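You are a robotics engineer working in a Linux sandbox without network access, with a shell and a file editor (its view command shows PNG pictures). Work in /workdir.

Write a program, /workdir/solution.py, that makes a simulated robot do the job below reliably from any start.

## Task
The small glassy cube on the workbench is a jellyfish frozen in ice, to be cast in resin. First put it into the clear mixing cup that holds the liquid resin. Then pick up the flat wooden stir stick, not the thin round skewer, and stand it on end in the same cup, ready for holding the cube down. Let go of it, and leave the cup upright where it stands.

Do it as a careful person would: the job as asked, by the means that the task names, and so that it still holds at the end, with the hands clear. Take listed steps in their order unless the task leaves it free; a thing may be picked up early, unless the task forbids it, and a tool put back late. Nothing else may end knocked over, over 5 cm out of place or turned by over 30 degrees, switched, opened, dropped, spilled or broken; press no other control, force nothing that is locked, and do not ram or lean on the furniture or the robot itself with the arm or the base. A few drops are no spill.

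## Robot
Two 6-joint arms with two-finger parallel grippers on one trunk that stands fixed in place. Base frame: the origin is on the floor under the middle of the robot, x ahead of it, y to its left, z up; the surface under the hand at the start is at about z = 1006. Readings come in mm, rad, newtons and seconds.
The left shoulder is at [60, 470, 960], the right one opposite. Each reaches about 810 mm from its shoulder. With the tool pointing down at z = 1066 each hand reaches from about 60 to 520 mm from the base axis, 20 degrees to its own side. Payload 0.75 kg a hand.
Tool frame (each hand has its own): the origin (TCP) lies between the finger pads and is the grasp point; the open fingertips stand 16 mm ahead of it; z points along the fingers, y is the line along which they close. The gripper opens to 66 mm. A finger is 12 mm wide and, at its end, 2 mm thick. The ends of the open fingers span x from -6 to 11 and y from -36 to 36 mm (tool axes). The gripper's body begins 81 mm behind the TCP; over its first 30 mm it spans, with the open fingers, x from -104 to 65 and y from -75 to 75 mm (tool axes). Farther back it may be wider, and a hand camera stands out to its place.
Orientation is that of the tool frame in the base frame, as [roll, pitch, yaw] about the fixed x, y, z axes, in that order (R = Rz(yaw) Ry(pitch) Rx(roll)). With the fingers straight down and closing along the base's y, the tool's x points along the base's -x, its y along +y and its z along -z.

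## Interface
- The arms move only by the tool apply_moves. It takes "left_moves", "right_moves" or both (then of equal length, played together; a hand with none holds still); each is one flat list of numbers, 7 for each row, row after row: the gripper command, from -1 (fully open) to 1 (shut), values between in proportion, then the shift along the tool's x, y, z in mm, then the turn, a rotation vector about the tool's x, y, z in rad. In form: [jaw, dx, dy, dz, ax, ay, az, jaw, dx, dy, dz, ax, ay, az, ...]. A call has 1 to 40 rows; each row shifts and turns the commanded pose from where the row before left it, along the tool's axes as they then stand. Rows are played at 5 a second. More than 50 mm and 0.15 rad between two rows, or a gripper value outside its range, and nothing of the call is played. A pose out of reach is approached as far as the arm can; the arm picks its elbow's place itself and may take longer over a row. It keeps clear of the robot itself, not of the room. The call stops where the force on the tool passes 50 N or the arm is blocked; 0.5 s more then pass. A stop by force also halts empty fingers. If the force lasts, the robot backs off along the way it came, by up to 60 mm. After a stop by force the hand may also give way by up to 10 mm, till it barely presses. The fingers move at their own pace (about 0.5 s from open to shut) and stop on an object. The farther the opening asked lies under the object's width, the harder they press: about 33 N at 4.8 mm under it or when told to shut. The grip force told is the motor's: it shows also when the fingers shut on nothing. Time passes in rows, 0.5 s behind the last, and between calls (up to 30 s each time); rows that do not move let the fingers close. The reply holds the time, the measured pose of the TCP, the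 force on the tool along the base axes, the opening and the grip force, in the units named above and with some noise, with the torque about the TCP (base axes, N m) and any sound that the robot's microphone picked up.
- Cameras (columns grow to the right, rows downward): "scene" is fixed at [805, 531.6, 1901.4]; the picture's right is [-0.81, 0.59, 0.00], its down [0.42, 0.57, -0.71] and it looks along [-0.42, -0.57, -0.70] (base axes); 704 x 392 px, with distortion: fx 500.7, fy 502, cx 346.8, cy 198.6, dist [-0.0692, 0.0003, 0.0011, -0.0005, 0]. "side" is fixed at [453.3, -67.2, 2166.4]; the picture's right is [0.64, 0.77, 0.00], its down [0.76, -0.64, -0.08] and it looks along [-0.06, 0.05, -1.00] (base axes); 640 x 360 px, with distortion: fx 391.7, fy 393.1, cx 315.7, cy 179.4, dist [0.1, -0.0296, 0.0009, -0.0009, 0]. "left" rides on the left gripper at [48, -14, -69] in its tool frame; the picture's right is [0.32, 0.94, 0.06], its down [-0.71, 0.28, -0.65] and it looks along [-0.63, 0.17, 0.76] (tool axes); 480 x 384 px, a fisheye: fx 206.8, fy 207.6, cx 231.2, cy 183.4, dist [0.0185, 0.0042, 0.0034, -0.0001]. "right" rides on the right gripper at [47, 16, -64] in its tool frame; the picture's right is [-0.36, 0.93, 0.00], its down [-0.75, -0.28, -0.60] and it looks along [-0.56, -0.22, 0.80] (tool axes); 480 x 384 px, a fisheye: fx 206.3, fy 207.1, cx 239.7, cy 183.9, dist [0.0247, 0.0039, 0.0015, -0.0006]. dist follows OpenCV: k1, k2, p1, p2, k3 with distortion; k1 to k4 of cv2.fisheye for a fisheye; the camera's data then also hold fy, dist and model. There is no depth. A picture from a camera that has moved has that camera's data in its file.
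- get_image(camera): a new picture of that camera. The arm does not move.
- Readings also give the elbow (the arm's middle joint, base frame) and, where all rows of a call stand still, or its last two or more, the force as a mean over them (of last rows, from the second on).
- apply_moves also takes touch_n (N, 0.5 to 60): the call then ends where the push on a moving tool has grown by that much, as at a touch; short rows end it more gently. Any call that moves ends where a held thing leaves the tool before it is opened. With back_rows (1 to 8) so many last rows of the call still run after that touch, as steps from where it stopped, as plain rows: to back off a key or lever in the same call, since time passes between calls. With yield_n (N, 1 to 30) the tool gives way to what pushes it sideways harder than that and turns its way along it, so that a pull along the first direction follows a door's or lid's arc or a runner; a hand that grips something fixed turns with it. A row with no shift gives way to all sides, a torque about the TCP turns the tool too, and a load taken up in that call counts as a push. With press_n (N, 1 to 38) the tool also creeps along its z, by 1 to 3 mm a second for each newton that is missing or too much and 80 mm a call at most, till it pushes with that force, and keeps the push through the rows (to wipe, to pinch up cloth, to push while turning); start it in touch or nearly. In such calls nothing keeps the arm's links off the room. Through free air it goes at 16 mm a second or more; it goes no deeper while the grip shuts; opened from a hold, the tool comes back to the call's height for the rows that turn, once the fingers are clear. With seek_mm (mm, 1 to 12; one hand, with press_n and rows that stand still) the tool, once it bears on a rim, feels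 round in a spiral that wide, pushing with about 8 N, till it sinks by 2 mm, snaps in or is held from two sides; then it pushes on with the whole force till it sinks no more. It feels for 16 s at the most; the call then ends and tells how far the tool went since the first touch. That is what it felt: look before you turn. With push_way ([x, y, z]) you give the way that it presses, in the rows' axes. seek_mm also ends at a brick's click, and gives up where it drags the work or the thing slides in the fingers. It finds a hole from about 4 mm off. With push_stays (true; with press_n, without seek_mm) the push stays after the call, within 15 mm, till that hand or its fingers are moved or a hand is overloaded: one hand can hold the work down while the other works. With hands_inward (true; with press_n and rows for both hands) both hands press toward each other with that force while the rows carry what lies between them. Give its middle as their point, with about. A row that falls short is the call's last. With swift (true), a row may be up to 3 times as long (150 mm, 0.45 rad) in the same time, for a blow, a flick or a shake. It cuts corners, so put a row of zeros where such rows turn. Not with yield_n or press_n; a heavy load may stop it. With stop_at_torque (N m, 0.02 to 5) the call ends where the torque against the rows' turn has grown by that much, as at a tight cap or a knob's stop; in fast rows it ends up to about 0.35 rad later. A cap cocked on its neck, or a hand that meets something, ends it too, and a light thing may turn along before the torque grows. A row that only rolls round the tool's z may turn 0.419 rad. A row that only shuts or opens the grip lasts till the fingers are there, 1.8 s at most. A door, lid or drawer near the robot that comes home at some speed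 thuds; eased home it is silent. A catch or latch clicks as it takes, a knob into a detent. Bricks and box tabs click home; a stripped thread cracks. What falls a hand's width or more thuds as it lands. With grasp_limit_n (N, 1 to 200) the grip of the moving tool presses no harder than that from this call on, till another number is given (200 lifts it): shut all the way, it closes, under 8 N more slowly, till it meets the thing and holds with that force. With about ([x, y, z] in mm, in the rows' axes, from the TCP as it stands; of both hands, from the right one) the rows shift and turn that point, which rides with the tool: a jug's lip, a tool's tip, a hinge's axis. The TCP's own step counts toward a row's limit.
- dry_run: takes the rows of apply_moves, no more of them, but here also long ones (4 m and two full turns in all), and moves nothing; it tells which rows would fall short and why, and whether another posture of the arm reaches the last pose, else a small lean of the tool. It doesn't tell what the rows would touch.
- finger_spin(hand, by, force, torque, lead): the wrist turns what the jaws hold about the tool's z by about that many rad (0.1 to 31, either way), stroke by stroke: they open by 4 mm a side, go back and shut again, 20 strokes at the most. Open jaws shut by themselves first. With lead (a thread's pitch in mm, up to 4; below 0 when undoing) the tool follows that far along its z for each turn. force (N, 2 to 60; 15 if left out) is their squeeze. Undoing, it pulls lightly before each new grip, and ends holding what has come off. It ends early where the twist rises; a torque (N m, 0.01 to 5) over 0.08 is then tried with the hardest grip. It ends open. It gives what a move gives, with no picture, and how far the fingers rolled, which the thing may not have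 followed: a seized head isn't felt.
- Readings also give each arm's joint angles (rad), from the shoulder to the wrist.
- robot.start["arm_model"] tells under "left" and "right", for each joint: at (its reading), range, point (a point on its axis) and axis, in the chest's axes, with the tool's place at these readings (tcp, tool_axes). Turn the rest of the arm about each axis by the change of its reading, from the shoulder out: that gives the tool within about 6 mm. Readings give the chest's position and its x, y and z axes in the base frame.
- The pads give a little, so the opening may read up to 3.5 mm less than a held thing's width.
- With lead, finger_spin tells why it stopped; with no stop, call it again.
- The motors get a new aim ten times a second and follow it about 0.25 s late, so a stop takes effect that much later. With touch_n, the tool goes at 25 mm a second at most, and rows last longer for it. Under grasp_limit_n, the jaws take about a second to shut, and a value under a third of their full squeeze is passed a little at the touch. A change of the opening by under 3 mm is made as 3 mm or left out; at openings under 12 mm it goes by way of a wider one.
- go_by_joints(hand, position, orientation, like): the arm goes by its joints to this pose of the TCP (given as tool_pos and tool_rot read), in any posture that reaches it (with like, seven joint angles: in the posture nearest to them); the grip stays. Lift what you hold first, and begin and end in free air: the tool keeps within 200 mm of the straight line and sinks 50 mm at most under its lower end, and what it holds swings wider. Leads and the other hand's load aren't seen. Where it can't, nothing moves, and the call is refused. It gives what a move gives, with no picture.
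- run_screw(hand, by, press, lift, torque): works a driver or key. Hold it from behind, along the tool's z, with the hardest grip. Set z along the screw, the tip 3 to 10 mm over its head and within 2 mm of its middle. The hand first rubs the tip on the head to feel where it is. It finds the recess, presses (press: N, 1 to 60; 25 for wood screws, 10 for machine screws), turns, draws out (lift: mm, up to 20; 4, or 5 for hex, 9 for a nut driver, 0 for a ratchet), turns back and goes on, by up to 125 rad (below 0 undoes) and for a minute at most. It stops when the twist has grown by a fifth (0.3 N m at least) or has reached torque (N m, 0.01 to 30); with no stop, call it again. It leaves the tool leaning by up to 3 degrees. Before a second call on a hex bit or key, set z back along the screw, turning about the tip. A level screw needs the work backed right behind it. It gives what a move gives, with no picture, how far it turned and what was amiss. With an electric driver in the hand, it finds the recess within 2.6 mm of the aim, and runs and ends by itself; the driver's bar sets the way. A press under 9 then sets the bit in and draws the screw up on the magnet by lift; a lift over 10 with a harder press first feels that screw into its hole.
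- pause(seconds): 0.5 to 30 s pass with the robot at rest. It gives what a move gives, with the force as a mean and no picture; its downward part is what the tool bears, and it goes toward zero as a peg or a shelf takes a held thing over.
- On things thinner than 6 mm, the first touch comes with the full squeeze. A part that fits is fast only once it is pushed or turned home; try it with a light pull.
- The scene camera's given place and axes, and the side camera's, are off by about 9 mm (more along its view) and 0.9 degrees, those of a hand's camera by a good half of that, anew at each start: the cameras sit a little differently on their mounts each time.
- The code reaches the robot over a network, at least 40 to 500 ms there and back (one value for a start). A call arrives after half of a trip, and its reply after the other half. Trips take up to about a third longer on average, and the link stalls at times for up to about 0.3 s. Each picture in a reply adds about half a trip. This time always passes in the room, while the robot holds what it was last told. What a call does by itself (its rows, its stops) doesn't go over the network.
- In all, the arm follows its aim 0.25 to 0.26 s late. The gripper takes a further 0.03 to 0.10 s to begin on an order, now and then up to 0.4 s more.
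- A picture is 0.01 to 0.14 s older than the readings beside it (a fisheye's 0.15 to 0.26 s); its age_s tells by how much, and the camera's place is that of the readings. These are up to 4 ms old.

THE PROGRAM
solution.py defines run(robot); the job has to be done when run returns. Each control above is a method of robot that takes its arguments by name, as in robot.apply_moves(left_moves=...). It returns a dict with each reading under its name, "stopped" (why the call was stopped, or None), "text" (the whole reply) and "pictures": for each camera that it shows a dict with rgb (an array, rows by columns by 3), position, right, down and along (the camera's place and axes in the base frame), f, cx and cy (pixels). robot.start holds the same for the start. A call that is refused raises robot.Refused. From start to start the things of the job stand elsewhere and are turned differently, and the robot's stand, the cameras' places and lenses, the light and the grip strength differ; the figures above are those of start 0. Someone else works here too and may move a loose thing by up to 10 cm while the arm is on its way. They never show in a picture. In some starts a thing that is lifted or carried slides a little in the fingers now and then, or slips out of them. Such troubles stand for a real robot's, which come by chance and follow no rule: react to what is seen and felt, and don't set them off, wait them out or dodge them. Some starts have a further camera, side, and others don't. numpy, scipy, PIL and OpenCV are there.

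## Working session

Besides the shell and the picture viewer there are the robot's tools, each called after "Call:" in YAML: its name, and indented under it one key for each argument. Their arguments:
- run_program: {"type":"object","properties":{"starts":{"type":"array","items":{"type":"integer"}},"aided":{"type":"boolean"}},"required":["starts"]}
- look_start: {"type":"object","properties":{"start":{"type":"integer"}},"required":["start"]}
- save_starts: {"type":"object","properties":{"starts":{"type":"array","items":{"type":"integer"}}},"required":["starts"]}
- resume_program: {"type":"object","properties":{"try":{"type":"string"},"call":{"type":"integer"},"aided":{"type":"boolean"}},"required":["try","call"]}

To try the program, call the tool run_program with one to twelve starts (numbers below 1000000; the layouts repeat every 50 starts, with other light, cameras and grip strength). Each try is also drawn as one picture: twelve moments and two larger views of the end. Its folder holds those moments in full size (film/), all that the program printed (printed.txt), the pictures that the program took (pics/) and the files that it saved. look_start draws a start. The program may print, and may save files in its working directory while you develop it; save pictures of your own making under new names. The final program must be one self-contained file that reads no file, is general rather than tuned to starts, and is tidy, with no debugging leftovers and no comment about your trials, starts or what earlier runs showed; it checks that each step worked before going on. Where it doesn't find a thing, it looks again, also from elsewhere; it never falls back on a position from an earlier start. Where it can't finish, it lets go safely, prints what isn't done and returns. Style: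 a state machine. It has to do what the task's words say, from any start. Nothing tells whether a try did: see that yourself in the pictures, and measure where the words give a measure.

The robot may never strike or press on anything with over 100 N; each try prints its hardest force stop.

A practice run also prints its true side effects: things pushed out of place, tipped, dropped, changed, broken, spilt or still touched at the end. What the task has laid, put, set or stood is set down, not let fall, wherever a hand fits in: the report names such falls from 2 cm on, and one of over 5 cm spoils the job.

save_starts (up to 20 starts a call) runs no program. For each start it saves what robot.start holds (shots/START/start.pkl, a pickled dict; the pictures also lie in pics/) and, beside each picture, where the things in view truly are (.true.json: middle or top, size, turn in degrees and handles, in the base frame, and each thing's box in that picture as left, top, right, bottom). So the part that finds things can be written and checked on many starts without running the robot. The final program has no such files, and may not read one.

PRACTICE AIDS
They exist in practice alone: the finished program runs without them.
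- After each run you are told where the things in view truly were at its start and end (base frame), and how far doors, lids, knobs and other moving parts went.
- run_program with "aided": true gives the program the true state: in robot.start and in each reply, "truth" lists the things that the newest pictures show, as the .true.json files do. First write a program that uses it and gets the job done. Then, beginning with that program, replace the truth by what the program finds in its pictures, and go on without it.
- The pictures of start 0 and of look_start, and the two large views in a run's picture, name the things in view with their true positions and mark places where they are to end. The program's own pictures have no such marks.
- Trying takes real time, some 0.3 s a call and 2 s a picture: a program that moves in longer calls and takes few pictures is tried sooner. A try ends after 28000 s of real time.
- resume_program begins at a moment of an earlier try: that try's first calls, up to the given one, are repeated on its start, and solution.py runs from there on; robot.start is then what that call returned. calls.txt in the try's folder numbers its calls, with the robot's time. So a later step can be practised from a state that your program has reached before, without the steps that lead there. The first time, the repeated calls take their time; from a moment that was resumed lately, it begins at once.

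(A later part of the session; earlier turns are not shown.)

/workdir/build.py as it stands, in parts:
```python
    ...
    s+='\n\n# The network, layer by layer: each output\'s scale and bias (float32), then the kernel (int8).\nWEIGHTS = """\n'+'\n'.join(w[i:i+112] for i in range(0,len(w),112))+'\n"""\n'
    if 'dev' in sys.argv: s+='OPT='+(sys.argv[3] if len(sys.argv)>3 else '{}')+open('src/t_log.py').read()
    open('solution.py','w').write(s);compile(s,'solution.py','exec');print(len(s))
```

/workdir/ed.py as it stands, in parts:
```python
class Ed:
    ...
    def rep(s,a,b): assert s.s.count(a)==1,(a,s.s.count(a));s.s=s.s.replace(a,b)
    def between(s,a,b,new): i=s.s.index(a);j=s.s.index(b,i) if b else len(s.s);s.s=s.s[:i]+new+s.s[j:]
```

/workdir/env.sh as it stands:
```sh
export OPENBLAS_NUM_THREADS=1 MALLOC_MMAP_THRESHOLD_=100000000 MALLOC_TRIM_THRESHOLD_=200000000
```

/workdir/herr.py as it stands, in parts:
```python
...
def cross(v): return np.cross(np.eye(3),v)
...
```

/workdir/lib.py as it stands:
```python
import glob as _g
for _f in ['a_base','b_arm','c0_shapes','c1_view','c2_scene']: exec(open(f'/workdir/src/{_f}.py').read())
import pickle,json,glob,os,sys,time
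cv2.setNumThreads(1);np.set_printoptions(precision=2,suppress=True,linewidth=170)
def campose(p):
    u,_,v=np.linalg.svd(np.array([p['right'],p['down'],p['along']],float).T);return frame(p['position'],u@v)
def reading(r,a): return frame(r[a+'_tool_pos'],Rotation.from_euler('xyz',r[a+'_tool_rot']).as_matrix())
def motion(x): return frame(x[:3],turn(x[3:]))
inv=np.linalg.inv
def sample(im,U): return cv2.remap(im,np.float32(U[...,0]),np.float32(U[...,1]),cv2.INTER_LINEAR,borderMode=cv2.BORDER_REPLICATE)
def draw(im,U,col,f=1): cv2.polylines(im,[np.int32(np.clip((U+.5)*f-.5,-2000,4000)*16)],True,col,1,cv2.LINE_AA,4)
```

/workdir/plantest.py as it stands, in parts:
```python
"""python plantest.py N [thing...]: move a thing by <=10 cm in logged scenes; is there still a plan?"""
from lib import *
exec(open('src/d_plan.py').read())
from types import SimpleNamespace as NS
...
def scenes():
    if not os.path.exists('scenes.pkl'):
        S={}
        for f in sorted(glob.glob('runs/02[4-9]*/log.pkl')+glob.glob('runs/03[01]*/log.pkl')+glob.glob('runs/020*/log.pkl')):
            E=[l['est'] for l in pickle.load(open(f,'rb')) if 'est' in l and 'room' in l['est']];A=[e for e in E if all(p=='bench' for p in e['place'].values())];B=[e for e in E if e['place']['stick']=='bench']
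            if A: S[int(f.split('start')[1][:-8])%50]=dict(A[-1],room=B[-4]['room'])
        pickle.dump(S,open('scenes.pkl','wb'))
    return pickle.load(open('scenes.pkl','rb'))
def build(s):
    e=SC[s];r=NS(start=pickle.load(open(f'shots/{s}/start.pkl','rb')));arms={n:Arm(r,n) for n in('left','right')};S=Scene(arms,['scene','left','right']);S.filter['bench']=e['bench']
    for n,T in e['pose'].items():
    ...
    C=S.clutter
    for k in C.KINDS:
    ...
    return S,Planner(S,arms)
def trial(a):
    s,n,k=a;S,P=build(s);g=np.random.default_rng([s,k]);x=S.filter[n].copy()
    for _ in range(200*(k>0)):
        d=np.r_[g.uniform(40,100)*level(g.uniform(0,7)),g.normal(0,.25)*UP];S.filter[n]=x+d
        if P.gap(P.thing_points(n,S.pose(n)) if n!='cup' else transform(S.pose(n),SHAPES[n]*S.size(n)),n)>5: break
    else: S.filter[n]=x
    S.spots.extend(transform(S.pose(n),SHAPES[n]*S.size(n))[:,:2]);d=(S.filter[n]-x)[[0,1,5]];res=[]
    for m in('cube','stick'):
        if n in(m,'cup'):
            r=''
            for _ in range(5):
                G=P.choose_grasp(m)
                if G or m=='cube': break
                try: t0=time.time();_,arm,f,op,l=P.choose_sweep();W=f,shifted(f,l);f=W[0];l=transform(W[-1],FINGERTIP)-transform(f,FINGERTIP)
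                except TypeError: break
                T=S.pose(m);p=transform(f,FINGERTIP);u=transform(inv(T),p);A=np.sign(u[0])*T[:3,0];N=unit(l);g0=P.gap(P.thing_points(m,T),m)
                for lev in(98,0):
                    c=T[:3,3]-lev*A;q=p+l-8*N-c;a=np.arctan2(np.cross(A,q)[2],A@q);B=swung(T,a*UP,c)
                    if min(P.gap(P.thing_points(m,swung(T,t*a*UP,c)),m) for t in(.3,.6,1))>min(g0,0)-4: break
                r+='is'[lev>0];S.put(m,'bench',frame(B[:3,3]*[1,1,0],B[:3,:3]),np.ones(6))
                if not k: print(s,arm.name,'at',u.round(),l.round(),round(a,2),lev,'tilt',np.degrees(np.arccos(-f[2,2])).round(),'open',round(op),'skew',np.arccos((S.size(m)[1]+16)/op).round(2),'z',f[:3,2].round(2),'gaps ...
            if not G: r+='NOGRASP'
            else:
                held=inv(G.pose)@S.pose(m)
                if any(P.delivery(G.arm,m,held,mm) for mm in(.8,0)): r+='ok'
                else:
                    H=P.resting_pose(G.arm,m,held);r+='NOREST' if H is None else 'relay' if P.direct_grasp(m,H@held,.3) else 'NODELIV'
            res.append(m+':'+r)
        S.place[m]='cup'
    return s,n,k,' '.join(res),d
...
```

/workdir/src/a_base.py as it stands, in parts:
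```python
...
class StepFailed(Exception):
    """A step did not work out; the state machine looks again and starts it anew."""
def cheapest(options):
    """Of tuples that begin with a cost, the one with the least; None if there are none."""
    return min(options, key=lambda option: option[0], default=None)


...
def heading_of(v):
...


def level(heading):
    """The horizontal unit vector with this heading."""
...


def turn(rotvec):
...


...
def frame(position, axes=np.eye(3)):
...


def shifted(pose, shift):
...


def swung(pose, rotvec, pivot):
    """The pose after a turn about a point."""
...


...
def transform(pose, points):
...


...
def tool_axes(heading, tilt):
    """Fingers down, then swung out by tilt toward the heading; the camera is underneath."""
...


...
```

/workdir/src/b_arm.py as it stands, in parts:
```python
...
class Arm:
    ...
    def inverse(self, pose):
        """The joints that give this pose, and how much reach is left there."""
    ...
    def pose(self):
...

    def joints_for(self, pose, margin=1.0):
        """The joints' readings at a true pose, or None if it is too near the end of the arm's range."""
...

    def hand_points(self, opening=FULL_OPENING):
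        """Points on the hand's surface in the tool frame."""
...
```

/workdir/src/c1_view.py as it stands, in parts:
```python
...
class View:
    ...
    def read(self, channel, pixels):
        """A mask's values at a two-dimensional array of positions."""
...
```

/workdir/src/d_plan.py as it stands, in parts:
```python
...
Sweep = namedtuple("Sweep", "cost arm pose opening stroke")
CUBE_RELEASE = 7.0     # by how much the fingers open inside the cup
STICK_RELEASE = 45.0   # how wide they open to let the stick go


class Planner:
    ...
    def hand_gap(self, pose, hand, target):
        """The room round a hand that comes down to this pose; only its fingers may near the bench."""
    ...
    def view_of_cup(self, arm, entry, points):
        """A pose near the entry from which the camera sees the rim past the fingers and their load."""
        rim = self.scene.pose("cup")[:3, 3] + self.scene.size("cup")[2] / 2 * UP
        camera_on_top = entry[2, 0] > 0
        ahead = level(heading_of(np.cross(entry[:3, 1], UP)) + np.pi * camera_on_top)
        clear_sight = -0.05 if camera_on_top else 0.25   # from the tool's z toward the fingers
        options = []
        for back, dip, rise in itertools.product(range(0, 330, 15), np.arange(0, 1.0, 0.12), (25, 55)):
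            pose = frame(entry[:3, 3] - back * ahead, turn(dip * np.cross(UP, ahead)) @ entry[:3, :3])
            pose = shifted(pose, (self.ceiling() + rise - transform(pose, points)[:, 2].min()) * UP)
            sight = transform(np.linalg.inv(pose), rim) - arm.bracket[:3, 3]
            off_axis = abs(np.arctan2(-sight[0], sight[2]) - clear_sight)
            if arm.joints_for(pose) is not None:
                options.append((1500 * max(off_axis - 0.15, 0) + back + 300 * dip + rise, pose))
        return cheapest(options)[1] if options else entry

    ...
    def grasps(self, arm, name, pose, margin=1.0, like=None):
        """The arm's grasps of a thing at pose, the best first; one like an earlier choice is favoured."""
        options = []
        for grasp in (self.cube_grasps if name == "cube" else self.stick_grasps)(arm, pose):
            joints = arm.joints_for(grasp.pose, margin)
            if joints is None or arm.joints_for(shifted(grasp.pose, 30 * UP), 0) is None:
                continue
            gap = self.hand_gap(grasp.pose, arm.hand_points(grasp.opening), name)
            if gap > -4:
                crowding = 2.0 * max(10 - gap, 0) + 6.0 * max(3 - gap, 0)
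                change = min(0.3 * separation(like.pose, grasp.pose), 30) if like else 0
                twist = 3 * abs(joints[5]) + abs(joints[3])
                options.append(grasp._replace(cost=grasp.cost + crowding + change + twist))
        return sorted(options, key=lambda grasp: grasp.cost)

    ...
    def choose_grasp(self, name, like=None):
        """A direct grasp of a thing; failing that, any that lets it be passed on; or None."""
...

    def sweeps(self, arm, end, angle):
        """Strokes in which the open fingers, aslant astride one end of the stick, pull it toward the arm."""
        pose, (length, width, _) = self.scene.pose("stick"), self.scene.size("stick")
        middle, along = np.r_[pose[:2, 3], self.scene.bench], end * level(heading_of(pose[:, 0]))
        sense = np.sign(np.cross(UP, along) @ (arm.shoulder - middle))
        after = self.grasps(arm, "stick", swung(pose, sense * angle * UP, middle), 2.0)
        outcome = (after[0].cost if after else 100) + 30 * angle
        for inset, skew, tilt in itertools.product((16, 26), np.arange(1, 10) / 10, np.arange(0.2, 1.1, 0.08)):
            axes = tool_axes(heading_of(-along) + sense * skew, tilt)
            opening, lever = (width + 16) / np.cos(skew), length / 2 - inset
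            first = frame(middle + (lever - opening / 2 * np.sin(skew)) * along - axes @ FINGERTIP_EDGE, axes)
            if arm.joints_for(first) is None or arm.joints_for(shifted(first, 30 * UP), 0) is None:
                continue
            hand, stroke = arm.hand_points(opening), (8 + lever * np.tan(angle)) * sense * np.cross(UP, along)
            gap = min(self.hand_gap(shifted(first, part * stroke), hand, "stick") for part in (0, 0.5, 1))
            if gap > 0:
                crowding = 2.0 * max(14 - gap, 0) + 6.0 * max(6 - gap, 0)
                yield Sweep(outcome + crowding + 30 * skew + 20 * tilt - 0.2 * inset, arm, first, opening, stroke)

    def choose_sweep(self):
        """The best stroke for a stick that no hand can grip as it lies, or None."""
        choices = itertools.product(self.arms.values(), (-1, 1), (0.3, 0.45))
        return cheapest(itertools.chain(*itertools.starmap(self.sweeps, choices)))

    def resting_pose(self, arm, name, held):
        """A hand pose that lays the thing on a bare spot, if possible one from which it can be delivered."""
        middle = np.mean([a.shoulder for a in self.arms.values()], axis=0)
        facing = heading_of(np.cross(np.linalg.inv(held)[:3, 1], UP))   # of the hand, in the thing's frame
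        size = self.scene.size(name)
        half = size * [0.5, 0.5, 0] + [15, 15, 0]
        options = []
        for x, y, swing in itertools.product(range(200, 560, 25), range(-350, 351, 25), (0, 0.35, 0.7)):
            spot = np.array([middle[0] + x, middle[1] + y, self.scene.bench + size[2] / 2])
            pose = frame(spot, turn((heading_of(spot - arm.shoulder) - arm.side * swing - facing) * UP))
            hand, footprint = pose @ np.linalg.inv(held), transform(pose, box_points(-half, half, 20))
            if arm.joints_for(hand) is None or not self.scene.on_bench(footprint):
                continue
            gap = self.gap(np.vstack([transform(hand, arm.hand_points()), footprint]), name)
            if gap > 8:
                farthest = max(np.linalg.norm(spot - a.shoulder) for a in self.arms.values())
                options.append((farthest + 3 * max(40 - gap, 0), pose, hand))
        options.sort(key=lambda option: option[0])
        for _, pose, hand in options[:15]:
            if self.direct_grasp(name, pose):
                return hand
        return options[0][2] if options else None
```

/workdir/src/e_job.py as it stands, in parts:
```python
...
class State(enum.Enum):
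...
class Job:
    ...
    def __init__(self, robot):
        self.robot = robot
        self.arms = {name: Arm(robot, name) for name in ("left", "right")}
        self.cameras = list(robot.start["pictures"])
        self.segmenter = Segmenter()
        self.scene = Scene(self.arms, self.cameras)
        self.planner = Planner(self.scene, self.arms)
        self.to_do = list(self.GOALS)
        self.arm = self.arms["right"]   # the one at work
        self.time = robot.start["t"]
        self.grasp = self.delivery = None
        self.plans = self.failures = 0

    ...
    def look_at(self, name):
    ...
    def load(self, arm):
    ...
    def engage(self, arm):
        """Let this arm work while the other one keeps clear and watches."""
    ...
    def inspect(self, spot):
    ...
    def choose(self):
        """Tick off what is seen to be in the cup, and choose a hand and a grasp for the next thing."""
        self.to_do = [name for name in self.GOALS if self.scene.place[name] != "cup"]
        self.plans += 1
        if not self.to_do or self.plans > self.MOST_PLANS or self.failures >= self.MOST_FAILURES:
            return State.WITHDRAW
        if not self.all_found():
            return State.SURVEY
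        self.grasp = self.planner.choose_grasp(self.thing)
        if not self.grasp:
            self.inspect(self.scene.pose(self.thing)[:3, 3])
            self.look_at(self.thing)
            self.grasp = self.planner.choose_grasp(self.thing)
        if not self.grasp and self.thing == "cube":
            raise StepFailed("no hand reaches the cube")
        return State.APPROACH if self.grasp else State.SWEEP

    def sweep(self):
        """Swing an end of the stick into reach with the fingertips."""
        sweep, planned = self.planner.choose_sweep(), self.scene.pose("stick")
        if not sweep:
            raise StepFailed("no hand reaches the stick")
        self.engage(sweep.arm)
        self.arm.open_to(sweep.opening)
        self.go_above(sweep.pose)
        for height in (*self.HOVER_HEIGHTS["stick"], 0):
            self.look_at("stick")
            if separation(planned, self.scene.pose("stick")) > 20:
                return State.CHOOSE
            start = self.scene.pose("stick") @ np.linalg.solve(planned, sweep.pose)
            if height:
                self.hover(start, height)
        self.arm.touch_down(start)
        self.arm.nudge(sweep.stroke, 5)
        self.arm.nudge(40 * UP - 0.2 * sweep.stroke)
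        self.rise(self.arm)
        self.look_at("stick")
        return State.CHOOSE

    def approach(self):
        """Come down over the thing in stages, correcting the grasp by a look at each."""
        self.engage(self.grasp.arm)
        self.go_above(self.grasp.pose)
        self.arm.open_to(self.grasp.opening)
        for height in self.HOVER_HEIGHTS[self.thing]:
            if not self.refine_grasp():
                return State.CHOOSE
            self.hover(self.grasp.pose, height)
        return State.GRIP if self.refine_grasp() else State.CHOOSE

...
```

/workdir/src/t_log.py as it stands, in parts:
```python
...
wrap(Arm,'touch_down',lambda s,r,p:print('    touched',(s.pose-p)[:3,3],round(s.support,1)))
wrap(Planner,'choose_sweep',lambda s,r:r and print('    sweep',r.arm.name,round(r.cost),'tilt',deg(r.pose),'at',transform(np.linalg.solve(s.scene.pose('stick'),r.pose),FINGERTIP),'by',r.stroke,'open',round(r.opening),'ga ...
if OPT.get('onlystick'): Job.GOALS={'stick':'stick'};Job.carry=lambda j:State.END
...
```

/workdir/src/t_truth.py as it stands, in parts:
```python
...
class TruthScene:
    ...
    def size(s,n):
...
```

Call:
run_program:
  starts: [680,730,780,484,584,684]
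  aided: true

```text
start 680: the program ran to its end; ended at 136 s after 94 calls; force stops 0; side effects: stir stick is still touched; picture: runs/043_start680/film.png
truly, at the start (base frame, mm): jellyfish ice cube middle [558.0, -275.0, 1042.0], turned 96.0 degrees; mixing cup middle [687.0, -372.0, 1088.0], turned -86.0 degrees; stir stick middle [600.0, -572.0, 1024.0], turned -93.0 degrees; stick tin middle [544.0, -578.0, 1080.0], turned -55.0 degrees; measuring beaker middle [642.0, 402.0, 1060.0], turned -87.0 degrees; blue dye bottle cap middle [671.0, -277.0, 1135.0], turned -50.0 degrees; blue dye bottle middle [671.0, -277.0, 1081.0], turned -50.0 degrees
truly, at the end (base frame, mm): jellyfish ice cube middle [558.0, -275.0, 1042.0], turned 96.0 degrees; mixing cup middle [687.0, -372.0, 1088.0], turned -86.0 degrees; stir stick middle [620.0, -503.0, 1190.0], turned -61.0 degrees; blue dye bottle cap middle [671.0, -277.0, 1135.0], turned -50.0 degrees; stick tin middle [540.0, -579.0, 1080.0], turned -55.0 degrees; blue dye bottle middle [671.0, -277.0, 1081.0], turned -50.0 degrees; bamboo skewer middle [756.0, -487.0, 1024.0], turned 5.0 degrees; tongs middle [766.0, -590.0, 1038.0], turned 16.0 degrees; spare mixing cup middle [749.0, -134.0, 1094.0], turned -117.0 degrees; sanding block middle [694.0, -740.0, 1037.0], turned -103.0 degrees; sanding block middle [606.0, -829.0, 1037.0], turned -44.0 degrees; measuring beaker middle [642.0, 402.0, 1060.0], turned -87.0 degrees
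Not done: stick

start 730: the program ran to its end; ended at 116 s after 117 calls; force stops 0; side effects: stir stick is still touched; picture: runs/043_start730/film.png
truly, at the start (base frame, mm): jellyfish ice cube middle [558.0, -275.0, 1042.0], turned 96.0 degrees; mixing cup middle [687.0, -372.0, 1088.0], turned -86.0 degrees; stir stick middle [600.0, -572.0, 1024.0], turned -93.0 degrees; stick tin middle [544.0, -578.0, 1080.0], turned -55.0 degrees; measuring beaker middle [642.0, 402.0, 1060.0], turned -87.0 degrees; blue dye bottle cap middle [671.0, -277.0, 1135.0], turned -50.0 degrees; blue dye bottle middle [671.0, -277.0, 1081.0], turned -50.0 degrees
truly, at the end (base frame, mm): jellyfish ice cube middle [558.0, -275.0, 1042.0], turned 96.0 degrees; mixing cup middle [687.0, -372.0, 1088.0], turned -86.0 degrees; stir stick middle [641.0, -595.0, 1207.0], turned -68.0 degrees; stick tin middle [542.0, -579.0, 1080.0], turned -55.0 degrees; bamboo skewer middle [756.0, -487.0, 1024.0], turned 5.0 degrees; tongs middle [766.0, -590.0, 1038.0], turned 16.0 degrees; blue dye bottle cap middle [671.0, -277.0, 1135.0], turned -50.0 degrees; blue dye bottle middle [671.0, -277.0, 1081.0], turned -50.0 degrees; sanding block middle [694.0, -740.0, 1037.0], turned -103.0 degrees; sanding block middle [606.0, -829.0, 1037.0], turned -44.0 degrees; hard felt polishing block middle [767.0, -841.0, 1039.0], turned -80.0 degrees; spare mixing cup middle [749.0, -134.0, 1094.0], turned -117.0 degrees; measuring beaker middle [642.0, 402.0, 1060.0], turned -87.0 degrees; spare mixing cup middle [1004.0, -642.0, 1094.0], turned -134.0 degrees
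Not done: stick

start 780: the program ran to its end; ended at 111 s after 109 calls; force stops 0; side effects: stir stick is still touched; picture: runs/043_start780/film.png
truly, at the start (base frame, mm): jellyfish ice cube middle [558.0, -275.0, 1042.0], turned 96.0 degrees; mixing cup middle [687.0, -372.0, 1088.0], turned -86.0 degrees; stir stick middle [600.0, -572.0, 1024.0], turned -93.0 degrees; stick tin middle [544.0, -578.0, 1080.0], turned -55.0 degrees; measuring beaker middle [642.0, 402.0, 1060.0], turned -87.0 degrees; blue dye bottle cap middle [671.0, -277.0, 1135.0], turned -50.0 degrees; blue dye bottle middle [671.0, -277.0, 1081.0], turned -50.0 degrees
truly, at the end (base frame, mm): jellyfish ice cube middle [558.0, -275.0, 1042.0], turned 96.0 degrees; mixing cup middle [687.0, -372.0, 1088.0], turned -86.0 degrees; stir stick middle [635.0, -580.0, 1208.0], turned -67.0 degrees; stick tin middle [536.0, -580.0, 1080.0], turned -55.0 degrees; bamboo skewer middle [756.0, -487.0, 1024.0], turned 5.0 degrees; tongs middle [766.0, -590.0, 1038.0], turned 16.0 degrees; blue dye bottle cap middle [671.0, -277.0, 1135.0], turned -50.0 degrees; blue dye bottle middle [671.0, -277.0, 1081.0], turned -50.0 degrees; sanding block middle [694.0, -740.0, 1037.0], turned -103.0 degrees; sanding block middle [606.0, -829.0, 1037.0], turned -44.0 degrees; hard felt polishing block middle [767.0, -841.0, 1039.0], turned -80.0 degrees; spare mixing cup middle [749.0, -134.0, 1094.0], turned -117.0 degrees; measuring beaker middle [642.0, 402.0, 1060.0], turned -87.0 degrees; spare mixing cup middle [1004.0, -642.0, 1094.0], turned -134.0 degrees
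Not done: stick

start 484: the program ran to its end; ended at 112 s after 124 calls; force stops 0; side effects: stir stick is still touched; picture: runs/043_start484/film.png
truly, at the start (base frame, mm): jellyfish ice cube middle [455.0, -66.0, 1006.0], turned 44.0 degrees; mixing cup middle [645.0, -174.0, 1052.0], turned 21.0 degrees; stir stick middle [629.0, -413.0, 988.0], turned -85.0 degrees; stick tin middle [572.0, -406.0, 1044.0], turned -81.0 degrees; measuring beaker middle [586.0, 548.0, 1023.0], turned -42.0 degrees; ice cube mould middle [635.0, 437.0, 1014.0], turned -27.0 degrees
truly, at the end (base frame, mm): jellyfish ice cube middle [455.0, -66.0, 1006.0], turned 44.0 degrees; mixing cup middle [645.0, -174.0, 1052.0], turned 21.0 degrees; stir stick middle [663.0, -427.0, 1161.0], turned -116.0 degrees; stick tin middle [570.0, -406.0, 1044.0], turned -81.0 degrees; sanding block middle [733.0, -605.0, 1001.0], turned -88.0 degrees; tongs middle [823.0, -425.0, 1002.0], turned -53.0 degrees; bamboo skewer middle [756.0, -317.0, 988.0], turned 50.0 degrees; hard felt polishing block middle [823.0, -685.0, 1003.0], turned -109.0 degrees; sanding block middle [755.0, -759.0, 1001.0], turned -67.0 degrees; spare mixing cup middle [1035.0, -449.0, 1056.0], turned -118.0 degrees
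Not done: stick

start 584: the program ran to its end; ended at 185 s after 198 calls; force stops 0; side effects: stir stick is still touched; picture: runs/043_start584/film.png
truly, at the start (base frame, mm): jellyfish ice cube middle [455.0, -66.0, 1006.0], turned 44.0 degrees; mixing cup middle [645.0, -174.0, 1052.0], turned 21.0 degrees; stir stick middle [629.0, -413.0, 988.0], turned -85.0 degrees; stick tin middle [572.0, -406.0, 1044.0], turned -81.0 degrees; measuring beaker middle [586.0, 548.0, 1023.0], turned -42.0 degrees; ice cube mould middle [635.0, 437.0, 1014.0], turned -27.0 degrees
truly, at the end (base frame, mm): jellyfish ice cube middle [455.0, -66.0, 1006.0], turned 44.0 degrees; mixing cup middle [645.0, -174.0, 1052.0], turned 21.0 degrees; stir stick middle [640.0, -424.0, 1167.0], turned -126.0 degrees; stick tin middle [571.0, -406.0, 1044.0], turned -81.0 degrees; sanding block middle [733.0, -605.0, 1001.0], turned -88.0 degrees; tongs middle [823.0, -425.0, 1002.0], turned -53.0 degrees; bamboo skewer middle [756.0, -317.0, 988.0], turned 50.0 degrees; hard felt polishing block middle [823.0, -685.0, 1003.0], turned -109.0 degrees; sanding block middle [755.0, -759.0, 1001.0], turned -67.0 degrees
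GRIP failed: stopped in row 1 (right hand): the held thing left the tool; the commanded pose is now the measured one
Not done: stick

start 684: the program ran to its end; ended at 267 s after 286 calls; force stops 0; side effects: none; picture: runs/043_start684/film.png
truly, at the start (base frame, mm): jellyfish ice cube middle [455.0, -66.0, 1006.0], turned 44.0 degrees; mixing cup middle [645.0, -174.0, 1052.0], turned 21.0 degrees; stir stick middle [629.0, -413.0, 988.0], turned -85.0 degrees; stick tin middle [572.0, -406.0, 1044.0], turned -81.0 degrees; measuring beaker middle [586.0, 548.0, 1023.0], turned -42.0 degrees; ice cube mould middle [635.0, 437.0, 1014.0], turned -27.0 degrees
truly, at the end (base frame, mm): jellyfish ice cube middle [455.0, -66.0, 1006.0], turned 44.0 degrees; mixing cup middle [645.0, -174.0, 1052.0], turned 21.0 degrees; stir stick middle [622.0, -412.0, 988.0], turned -94.0 degrees; stick tin middle [572.0, -406.0, 1044.0], turned -81.0 degrees
Not done: stick
```

```bash
cd /workdir && . ./env.sh && python gsweep.py runs/043* | cut -c1-150 && grep -vE "^    look" runs/043_start684/out.txt | cut -c1-190 | head -48; echo; grep -vE "^    look" runs/043_start584/out.txt | cut -c1-190 | awk '/^GRIP/{p=1} p' | head -14
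```

```text
043_start484 turn -11.0 tin 1  tin[28, 25, 24, 24, 24, 25, 25]
043_start584 turn -10.0 tin 0  tin[33, 32, 32, 32, 32, 29, 27]
043_start584 turn -15.0 tin 1  tin[28, 26, 26, 26, 26, 25, 24]
043_start680 turn 14.0 tin 0  tin[21, 16, 13, 9, 9, 12, 17][-27. -77. -73.] cup[25, 12, 7, 8, 9, 21, 36][  30.   77. -101.]
043_start684 turn -9.0 tin 0  tin[32, 31, 31, 31, 31, 28, 26]
043_start730 turn 17.0 tin 0  tin[21, 14, 12, 8, 8, 11, 15][-27. -77. -73.] cup[25, 12, 7, 8, 9, 21, 37][  30.   77. -101.]
043_start780 turn 13.0 tin 4  tin[20, 18, 18, 18, 18, 16, 15] cup[14, 14, 14, 15, 16, 32, 47][   2.   77. -101.]
SURVEY 0 t 0.0 cpu 0.3
WITHDRAW 0 t 0.0 cpu 0.3
    in cup cube 0.13 bench 3.97
    in cup stick 0.15 bench 3.86
CHOOSE 9 t 12.7 cpu 2.0
    grasp None
    grasp None
SWEEP 20 t 22.3 cpu 3.6
    sweep right 35 tilt 34 at [-65.6  -1.6   1.1] by [-31.8  -2.9   0. ] open 42 gap 26
    touched [ 2.6 -1.1  0.9] 4.5
CHOOSE 51 t 54.0 cpu 7.8
    grasp None
    grasp ('right', 53, 'tilt', 39, array([ 615.2, -494.6,  999.8]), 'changed', None, 'tip', array([-140.3,   38.1, -101.3]), 'skew', -56.2)
APPROACH 62 t 62.8 cpu 9.7
    grasp None
CHOOSE 69 t 70.1 cpu 10.6
    grasp None
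    grasp ('right', 52, 'tilt', 39, array([ 615.6, -494.9,  999.8]), 'changed', None, 'tip', array([-144.8,   40.2, -105.6]), 'skew', -56.3)
APPROACH 80 t 79.0 cpu 12.2
    grasp None
CHOOSE 87 t 86.0 cpu 13.1
    grasp None
    grasp ('right', 49, 'tilt', 34, array([ 615.5, -494. ,  999.9]), 'changed', None, 'tip', array([-128. ,   34.8, -105.2]), 'skew', -56.3)
APPROACH 98 t 94.9 cpu 14.9
    grasp None
CHOOSE 105 t 102.0 cpu 15.7
    grasp None
    grasp ('right', 47, 'tilt', 34, array([ 615.1, -499. ,  999.9]), 'changed', None, 'tip', array([-132. ,   33.1, -102.8]), 'skew', -56.3)
APPROACH 116 t 110.7 cpu 17.5
    grasp None
CHOOSE 123 t 117.9 cpu 18.4
    grasp None
    grasp ('right', 58, 'tilt', 39, array([ 616.2, -490.9,  999.9]), 'changed', None, 'tip', array([-139.5,   38.2, -106.6]), 'skew', -56.2)
APPROACH 134 t 126.8 cpu 20.0
    grasp None
CHOOSE 141 t 133.8 cpu 20.9
    grasp None
    grasp ('right', 50, 'tilt', 39, array([ 615.4, -501.3,  999.8]), 'changed', None, 'tip', array([-140.1,   36.6,  -91.8]), 'skew', -56.3)
APPROACH 152 t 142.6 cpu 22.7
    grasp None
CHOOSE 159 t 149.6 cpu 23.6
    grasp None
    grasp ('right', 52, 'tilt', 39, array([ 616. , -496.8,  999.8]), 'changed', None, 'tip', array([-135.1,   34.7,  -94.5]), 'skew', -56.2)
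APPROACH 170 t 158.5 cpu 25.2
    grasp None
CHOOSE 177 t 165.5 cpu 26.0
    grasp None
    grasp ('right', 52, 'tilt', 39, array([ 615.9, -497.2,  999.8]), 'changed', None, 'tip', array([-136.1,   34.8,  -94.4]), 'skew', -56.2)

GRIP 71 t 65.1 cpu 11.4
    touched [ 2.4 -0.6  0.3] 2.2
    grasp ('right', 47, 'tilt', 34, array([ 615.3, -495.7, 1002.3]), 'changed', 0.2, 'tip', array([-0.4, -2.2, -0.6]), 'skew', -0.9)
    touched [1.  1.3 1.5] -6.3
    grasp ('right', 47, 'tilt', 34, array([ 615.1, -495.6, 1002.3]), 'changed', 0.2, 'tip', array([-2.2, -1.1, -0.3]), 'skew', -0.4)
  > 92 ['stopped in row 1 (right hand): the held thing left the tool; the commanded pose is now the measured one']
GRIP failed: stopped in row 1 (right hand): the held thing left the tool; the commanded pose is now the measured one
RECOVER 92 t 84.1 cpu 13.4
SURVEY 94 t 86.3 cpu 13.4
WITHDRAW 94 t 86.3 cpu 13.4
    in cup stick 0.08 bench 3.85
CHOOSE 101 t 95.2 cpu 14.3
    grasp None
    grasp None
```

```bash
cd /workdir && . ./env.sh && cat > grips.py <<'EOF'
"""grips.py GLOB: stick grips: spare reach at the grip, cost, tilt, outcome"""
from plantest import *
import re
arms={n:Arm(NS(start=pickle.load(open('shots/32/start.pkl','rb'))),n) for n in('left','right')};R=[]
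for f in sorted(sum((glob.glob(g+'/out.txt') for g in sys.argv[1:]),[])):
    t=open(f).read()
    if 'INJECTED drop' in t: continue
    L=pickle.load(open(f[:-7]+'log.pkl','rb'))
    for b in re.split(r'\nGRIP \d',t)[1:]:
        b=re.split(r'\n(?:CARRY|CHOOSE|RECOVER|SET_DOWN) \d',b)[0];g=b.split('\nLIFT')[0];m=re.findall(r"grasp \('(\w+)', (\d+), 'tilt', (\d+)",g);k=re.findall(r'look \d+ (\d+)',g)
        if not m or not('shut' in b or 'failed' in b): continue
        l=L[int(k[-1])];a,c,tl=m[-1]
        if l['read'][a+'_gripper_width']>50: continue
        H=l['est']['hand'][a];j,sp=arms[a].inverse(reading(l['read'],a));u=transform(inv(l['est']['pose']['stick'])@H,FINGERTIP_EDGE)
        R.append((round(sp),int(c),int(tl),round(57*abs(H[2,1]),1).item(),round(l['est']['size']['stick'][0]/2-abs(u[0])),'failed' in b,f[5:-8]))
R.sort();print(len(R),'spare cost tilt cant inset')
for r in R:
    if r[5]: print(r)
for i,B in((0,(0,9,12,15,20,30,999)),(1,(0,20,30,40,50,999)),(2,(0,13,18,27,32,36,90)),(3,(0,.5,1,1.5,9)),(4,(0,12,17,26,31,99))):
    print(i,[(lo,sum(r[5] for r in R if lo<=r[i]<hi),sum(lo<=r[i]<hi for r in R)) for lo,hi in zip(B,B[1:])])
EOF
python grips.py 'runs/02[4-9]*' 'runs/03*' 'runs/04*'; cat > /tmp/cmp.py <<'EOF'
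import plantest
from plantest import *
plantest.SC=SC=scenes()
def f(s):
    S,P=build(s);S.place['cube']='cup';c=[cheapest(itertools.chain(*(P.grasps(a,'stick',S.pose('stick'),m) for a in P.arms.values()))) for m in(.3,1,1.5,2)];w=P.choose_sweep()
    return f"{s}: {[g and round(g.cost) for g in c]} sw {w and round(w.cost)}" if not c[3] or c[3].cost>8 else ''
with Pool(2) as p: print(' | '.join(filter(None,p.map(f,sorted(SC),1))))
EOF
python - < /tmp/cmp.py
```

```text
109 spare cost tilt cant inset
(14, 47, 34, 1.4, 26, True, '043_start584')
(19, 20, 30, 0.4, 25, True, '038_start534')
(21, 48, 30, 3.1, 24, True, '039_start484')
(25, 20, 30, 1.8, 25, True, '041_start584')
0 [(0, 0, 0), (9, 0, 1), (12, 1, 3), (15, 1, 5), (20, 2, 21), (30, 0, 79)]
1 [(0, 0, 26), (20, 2, 59), (30, 0, 13), (40, 2, 7), (50, 0, 4)]
2 [(0, 0, 1), (13, 0, 10), (18, 0, 14), (27, 3, 68), (32, 1, 11), (36, 0, 5)]
3 [(0, 1, 48), (0.5, 0, 10), (1, 1, 10), (1.5, 2, 41)]
4 [(0, 0, 2), (12, 0, 6), (17, 3, 76), (26, 1, 18), (31, 0, 7)]
0: [12, 12, 12, 13] sw 25 | 1: [17, 17, 17, 17] sw 51 | 2: [23, 23, 23, 23] sw 58 | 3: [17, 17, 17, 17] sw 58 | 8: [11, 11, 11, 11] sw 31 | 9: [9, 9, 9, 9] sw 19 | 11: [9, 9, 9, 9] sw 23 | 14: [25, 25, 25, 25] sw 88 | 15: [12, 12, 12, 12] sw 33 | 17: [8, 9, 9, 9] sw 20 | 19: [21, 21, 21, 24] sw 72 | 24: [23, 23, 23, 23] sw None | 26: [9, 9, 11, 11] sw 21 | 30: [None, None, None, None] sw 45 | 31: [6, 6, 7, 10] sw 23 | 32: [None, None, None, None] sw None | 34: [None, None, None, None] sw 35 | 38: [19, 19, 19, 19] sw 55
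```

```bash
cd /workdir && . ./env.sh && cat > /tmp/e5.py <<'EOF'
from ed import Ed
with Ed('src/d_plan.py') as e:
    e.rep('''        options = []
        for grasp in (self.cube_grasps''','''        options, headroom = [], min(50 * margin, 30)
        for grasp in (self.cube_grasps''')
    e.rep("arm.joints_for(shifted(grasp.pose, 30 * UP), 0)","arm.joints_for(shifted(grasp.pose, headroom * UP), 0)")
    e.between('    def sweeps(self','    def resting_pose','''    def sweeps(self, arm, end, angle):
        """Strokes along the bench that would pull one end of the stick round toward the arm.

        Astride the stick, the open fingers pull it with an upright face. A rolled hand needs less
        room, but it pushes with a finger's sloping back, which may catch the stick and drag it whole.
        """
        pose, (length, width, _) = self.scene.pose("stick"), self.scene.size("stick")
        middle, along = pose[:3, 3], end * level(heading_of(pose[:, 0]))
        sense = np.sign(np.cross(UP, along) @ (arm.shoulder - middle))
        pull = sense * np.cross(UP, along)
        after = self.grasps(arm, "stick", swung(pose, 0.8 * sense * angle * UP, middle), EASY_MARGIN)
        for inset, skew, tilt in itertools.product((16, 26), np.arange(1, 13) / 13, np.arange(3, 15) / 13):
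            cost = (after[0].cost if after else 100) + 30 * (angle + skew) + 20 * tilt - 0.2 * inset
            axes, lever = tool_axes(heading_of(-along) + sense * skew, tilt), length / 2 - inset
            opening, stroke = (width + 16) / np.cos(skew), (10 + lever * np.tan(angle)) * pull
            astride = middle + (lever - opening / 2 * np.sin(skew)) * along
            yield Sweep(cost, arm, frame(astride - axes @ FINGERTIP_EDGE, axes), opening, stroke)
            for slant, flip in itertools.product((0.2, 0.3, 0.5, 0.8), (0, np.pi)):
                rolled = axes @ turn(sense * (skew + slant - flip) * UP)
                behind = frame(middle + lever * along - (width / 2 + 12) * pull - rolled @ FINGERTIP, rolled)
                yield Sweep(cost + 35 + 20 * abs(slant - 0.5), arm, behind, 7.0, stroke)

    def choose_sweep(self, most):
        """The best sweep that the arm reaches and has room for, if it costs less than this; or None."""
        choices, best = itertools.product(self.arms.values(), (-1, 1), (0.3, 0.45)), None
        options = sorted(itertools.chain(*itertools.starmap(self.sweeps, choices)), key=lambda s: s.cost)
        for cost, arm, pose, opening, stroke in itertools.takewhile(lambda s: s.cost < most, options):
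            if arm.joints_for(pose, 1.3) is None:
                continue
            hand = arm.hand_points(opening)
            pose = shifted(pose, (self.scene.bench - transform(pose, hand)[:, 2].min()) * UP)
            gap = min(self.hand_gap(shifted(pose, part * stroke), hand, "stick") for part in (0, 0.5, 1))
            cost += 2.0 * max(14 - gap, 0) + 6.0 * max(7 - gap, 0)
            if gap > 0 and cost < most:
                most, best = cost, Sweep(cost, arm, pose, opening, stroke)
        return best

    def choose_plan(self, name):
        """A grasp of the thing, a sweep if that is better for a stick far out, or None."""
        grasp, pose = self.choose_grasp(name), self.scene.pose(name)
        if name == "cube" or any(self.grasps(arm, name, pose, EASY_MARGIN) for arm in self.arms.values()):
            return grasp
        return self.choose_sweep(grasp.cost + 15 if grasp else np.inf) or grasp

''')
    e.rep('''STICK_RELEASE = 45.0   # how wide they open to let the stick go
''','''STICK_RELEASE = 45.0   # how wide they open to let the stick go
EASY_MARGIN = 2.0      # for Arm.joints_for: well short of the arm's full stretch
''')
with Ed('src/e_job.py') as e:
    e.between('''        self.grasp = self.planner.choose_grasp(self.thing)
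        if not self.grasp:''','''        self.engage(sweep.arm)''','''        self.plan = self.planner.choose_plan(self.thing)
        if not isinstance(self.plan, Grasp):
            self.inspect(self.scene.pose(self.thing)[:3, 3])
            self.look_at(self.thing)
            self.plan = self.planner.choose_plan(self.thing)
        if not self.plan:
            raise StepFailed(f"no hand reaches the {self.thing}")
        return State.APPROACH if isinstance(self.plan, Grasp) else State.SWEEP

    def sweep(self):
        """Swing an end of the stick into reach with the fingertips."""
        sweep, planned = self.plan, self.scene.pose("stick")
''')
    e.rep('''        self.engage(self.grasp.arm)
''','''        self.grasp = self.plan
        self.engage(self.grasp.arm)
''')
    e.rep("self.grasp = self.delivery = None","self.plan = self.grasp = self.delivery = None")
with Ed('src/t_log.py') as e:
    e.rep("'choose_sweep',lambda s,r:","'choose_sweep',lambda s,r,m:")
with Ed('plantest.py') as e:
    e.between("                G=P.choose_grasp(m)","                T=S.pose(m);p=","""                t0=time.time();G=P.choose_plan(m)
                if not isinstance(G,Sweep): break
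                cost,arm,f,op,l=G;W=f,shifted(f,l);G=None;r+='R'*int(op<8)
""")
    e.rep("'skew',np.arccos((S.size(m)[1]+16)/op).round(2)","'cost',round(cost),'x',f[:3,0].round(2)")
EOF
python - < /tmp/e5.py && time python plantest.py 0 && time python plantest.py 3 stick
```

```text
30 right at [62. -2.  1.] [-34.   1.   0.] 0.36 0 tilt 31.0 open 45 cost 50 x [-0.41  0.75 -0.51] z [ 0.25 -0.45 -0.86] gaps [11, 15] 0.9 s
32 left at [ 77. -23.   3.] [-47.  -1.   0.] 0.2 0 tilt 35.0 open 7 cost 138 x [ 0.26  0.9  -0.36] z [ 0.37 -0.44 -0.82] gaps [12, 16] 1.3 s
34 right at [-64.  -2.   0.] [-47.  -4.   0.] -0.53 0 tilt 26.0 open 43 cost 38 x [-0.33 -0.83 -0.45] z [ 0.16  0.41 -0.9 ] gaps [16, 24] 0.6 s
32 left at [ 77. -23.   3.] [-33.  -7.   0.] 0.01 98 tilt 35.0 open 7 cost 84 x [ 0.35  0.86 -0.37] z [ 0.33 -0.48 -0.82] gaps [12, 16] 1.1 s
32 left at [ 77. -23.   3.] [-33.  -8.   0.] 0.01 98 tilt 35.0 open 7 cost 79 x [ 0.33  0.87 -0.37] z [ 0.33 -0.47 -0.82] gaps [14, 15] 1.1 s
('cup', 'cube:ok stick:RiRsRsok') 1 [(32, 0, 0, 0)]
('cup', 'cube:ok stick:iok') 2 [(30, 0, 0, 0), (34, 0, 0, 0)]
('cup', 'cube:ok stick:ok') 36 
('stick', 'stick:NOGRASP') 17 [(2, 2, 63, 54), (4, 3, 62, 55), (8, 3, 71, 60), (10, 2, 43, 71), (19, 1, 18, 73), (19, 2, 19, 49), (19, 3, 22, 54), (24, 1, 29, 50), (26, 2, 33, 79)]
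('stick', 'stick:RsNOGRASP') 1 [(38, 3, 53, 48)]
('stick', 'stick:RsRsRsNOGRASP') 1 [(10, 1, 65, 38)]
('stick', 'stick:RsRsRsRsNOGRASP') 1 [(38, 2, 72, 26)]
('stick', 'stick:RsRssok') 1 [(21, 1, 77, 41)]
('stick', 'stick:ok') 84 
('stick', 'stick:siok') 1 [(39, 2, -28, 85)]
('stick', 'stick:sok') 10 
('stick', 'stick:ssok') 1 [(34, 2, 51, -30)]
real	1m15.407s
user	1m13.400s
sys	0m0.104s

real	2m16.961s
user	4m15.619s
sys	0m0.158s
```

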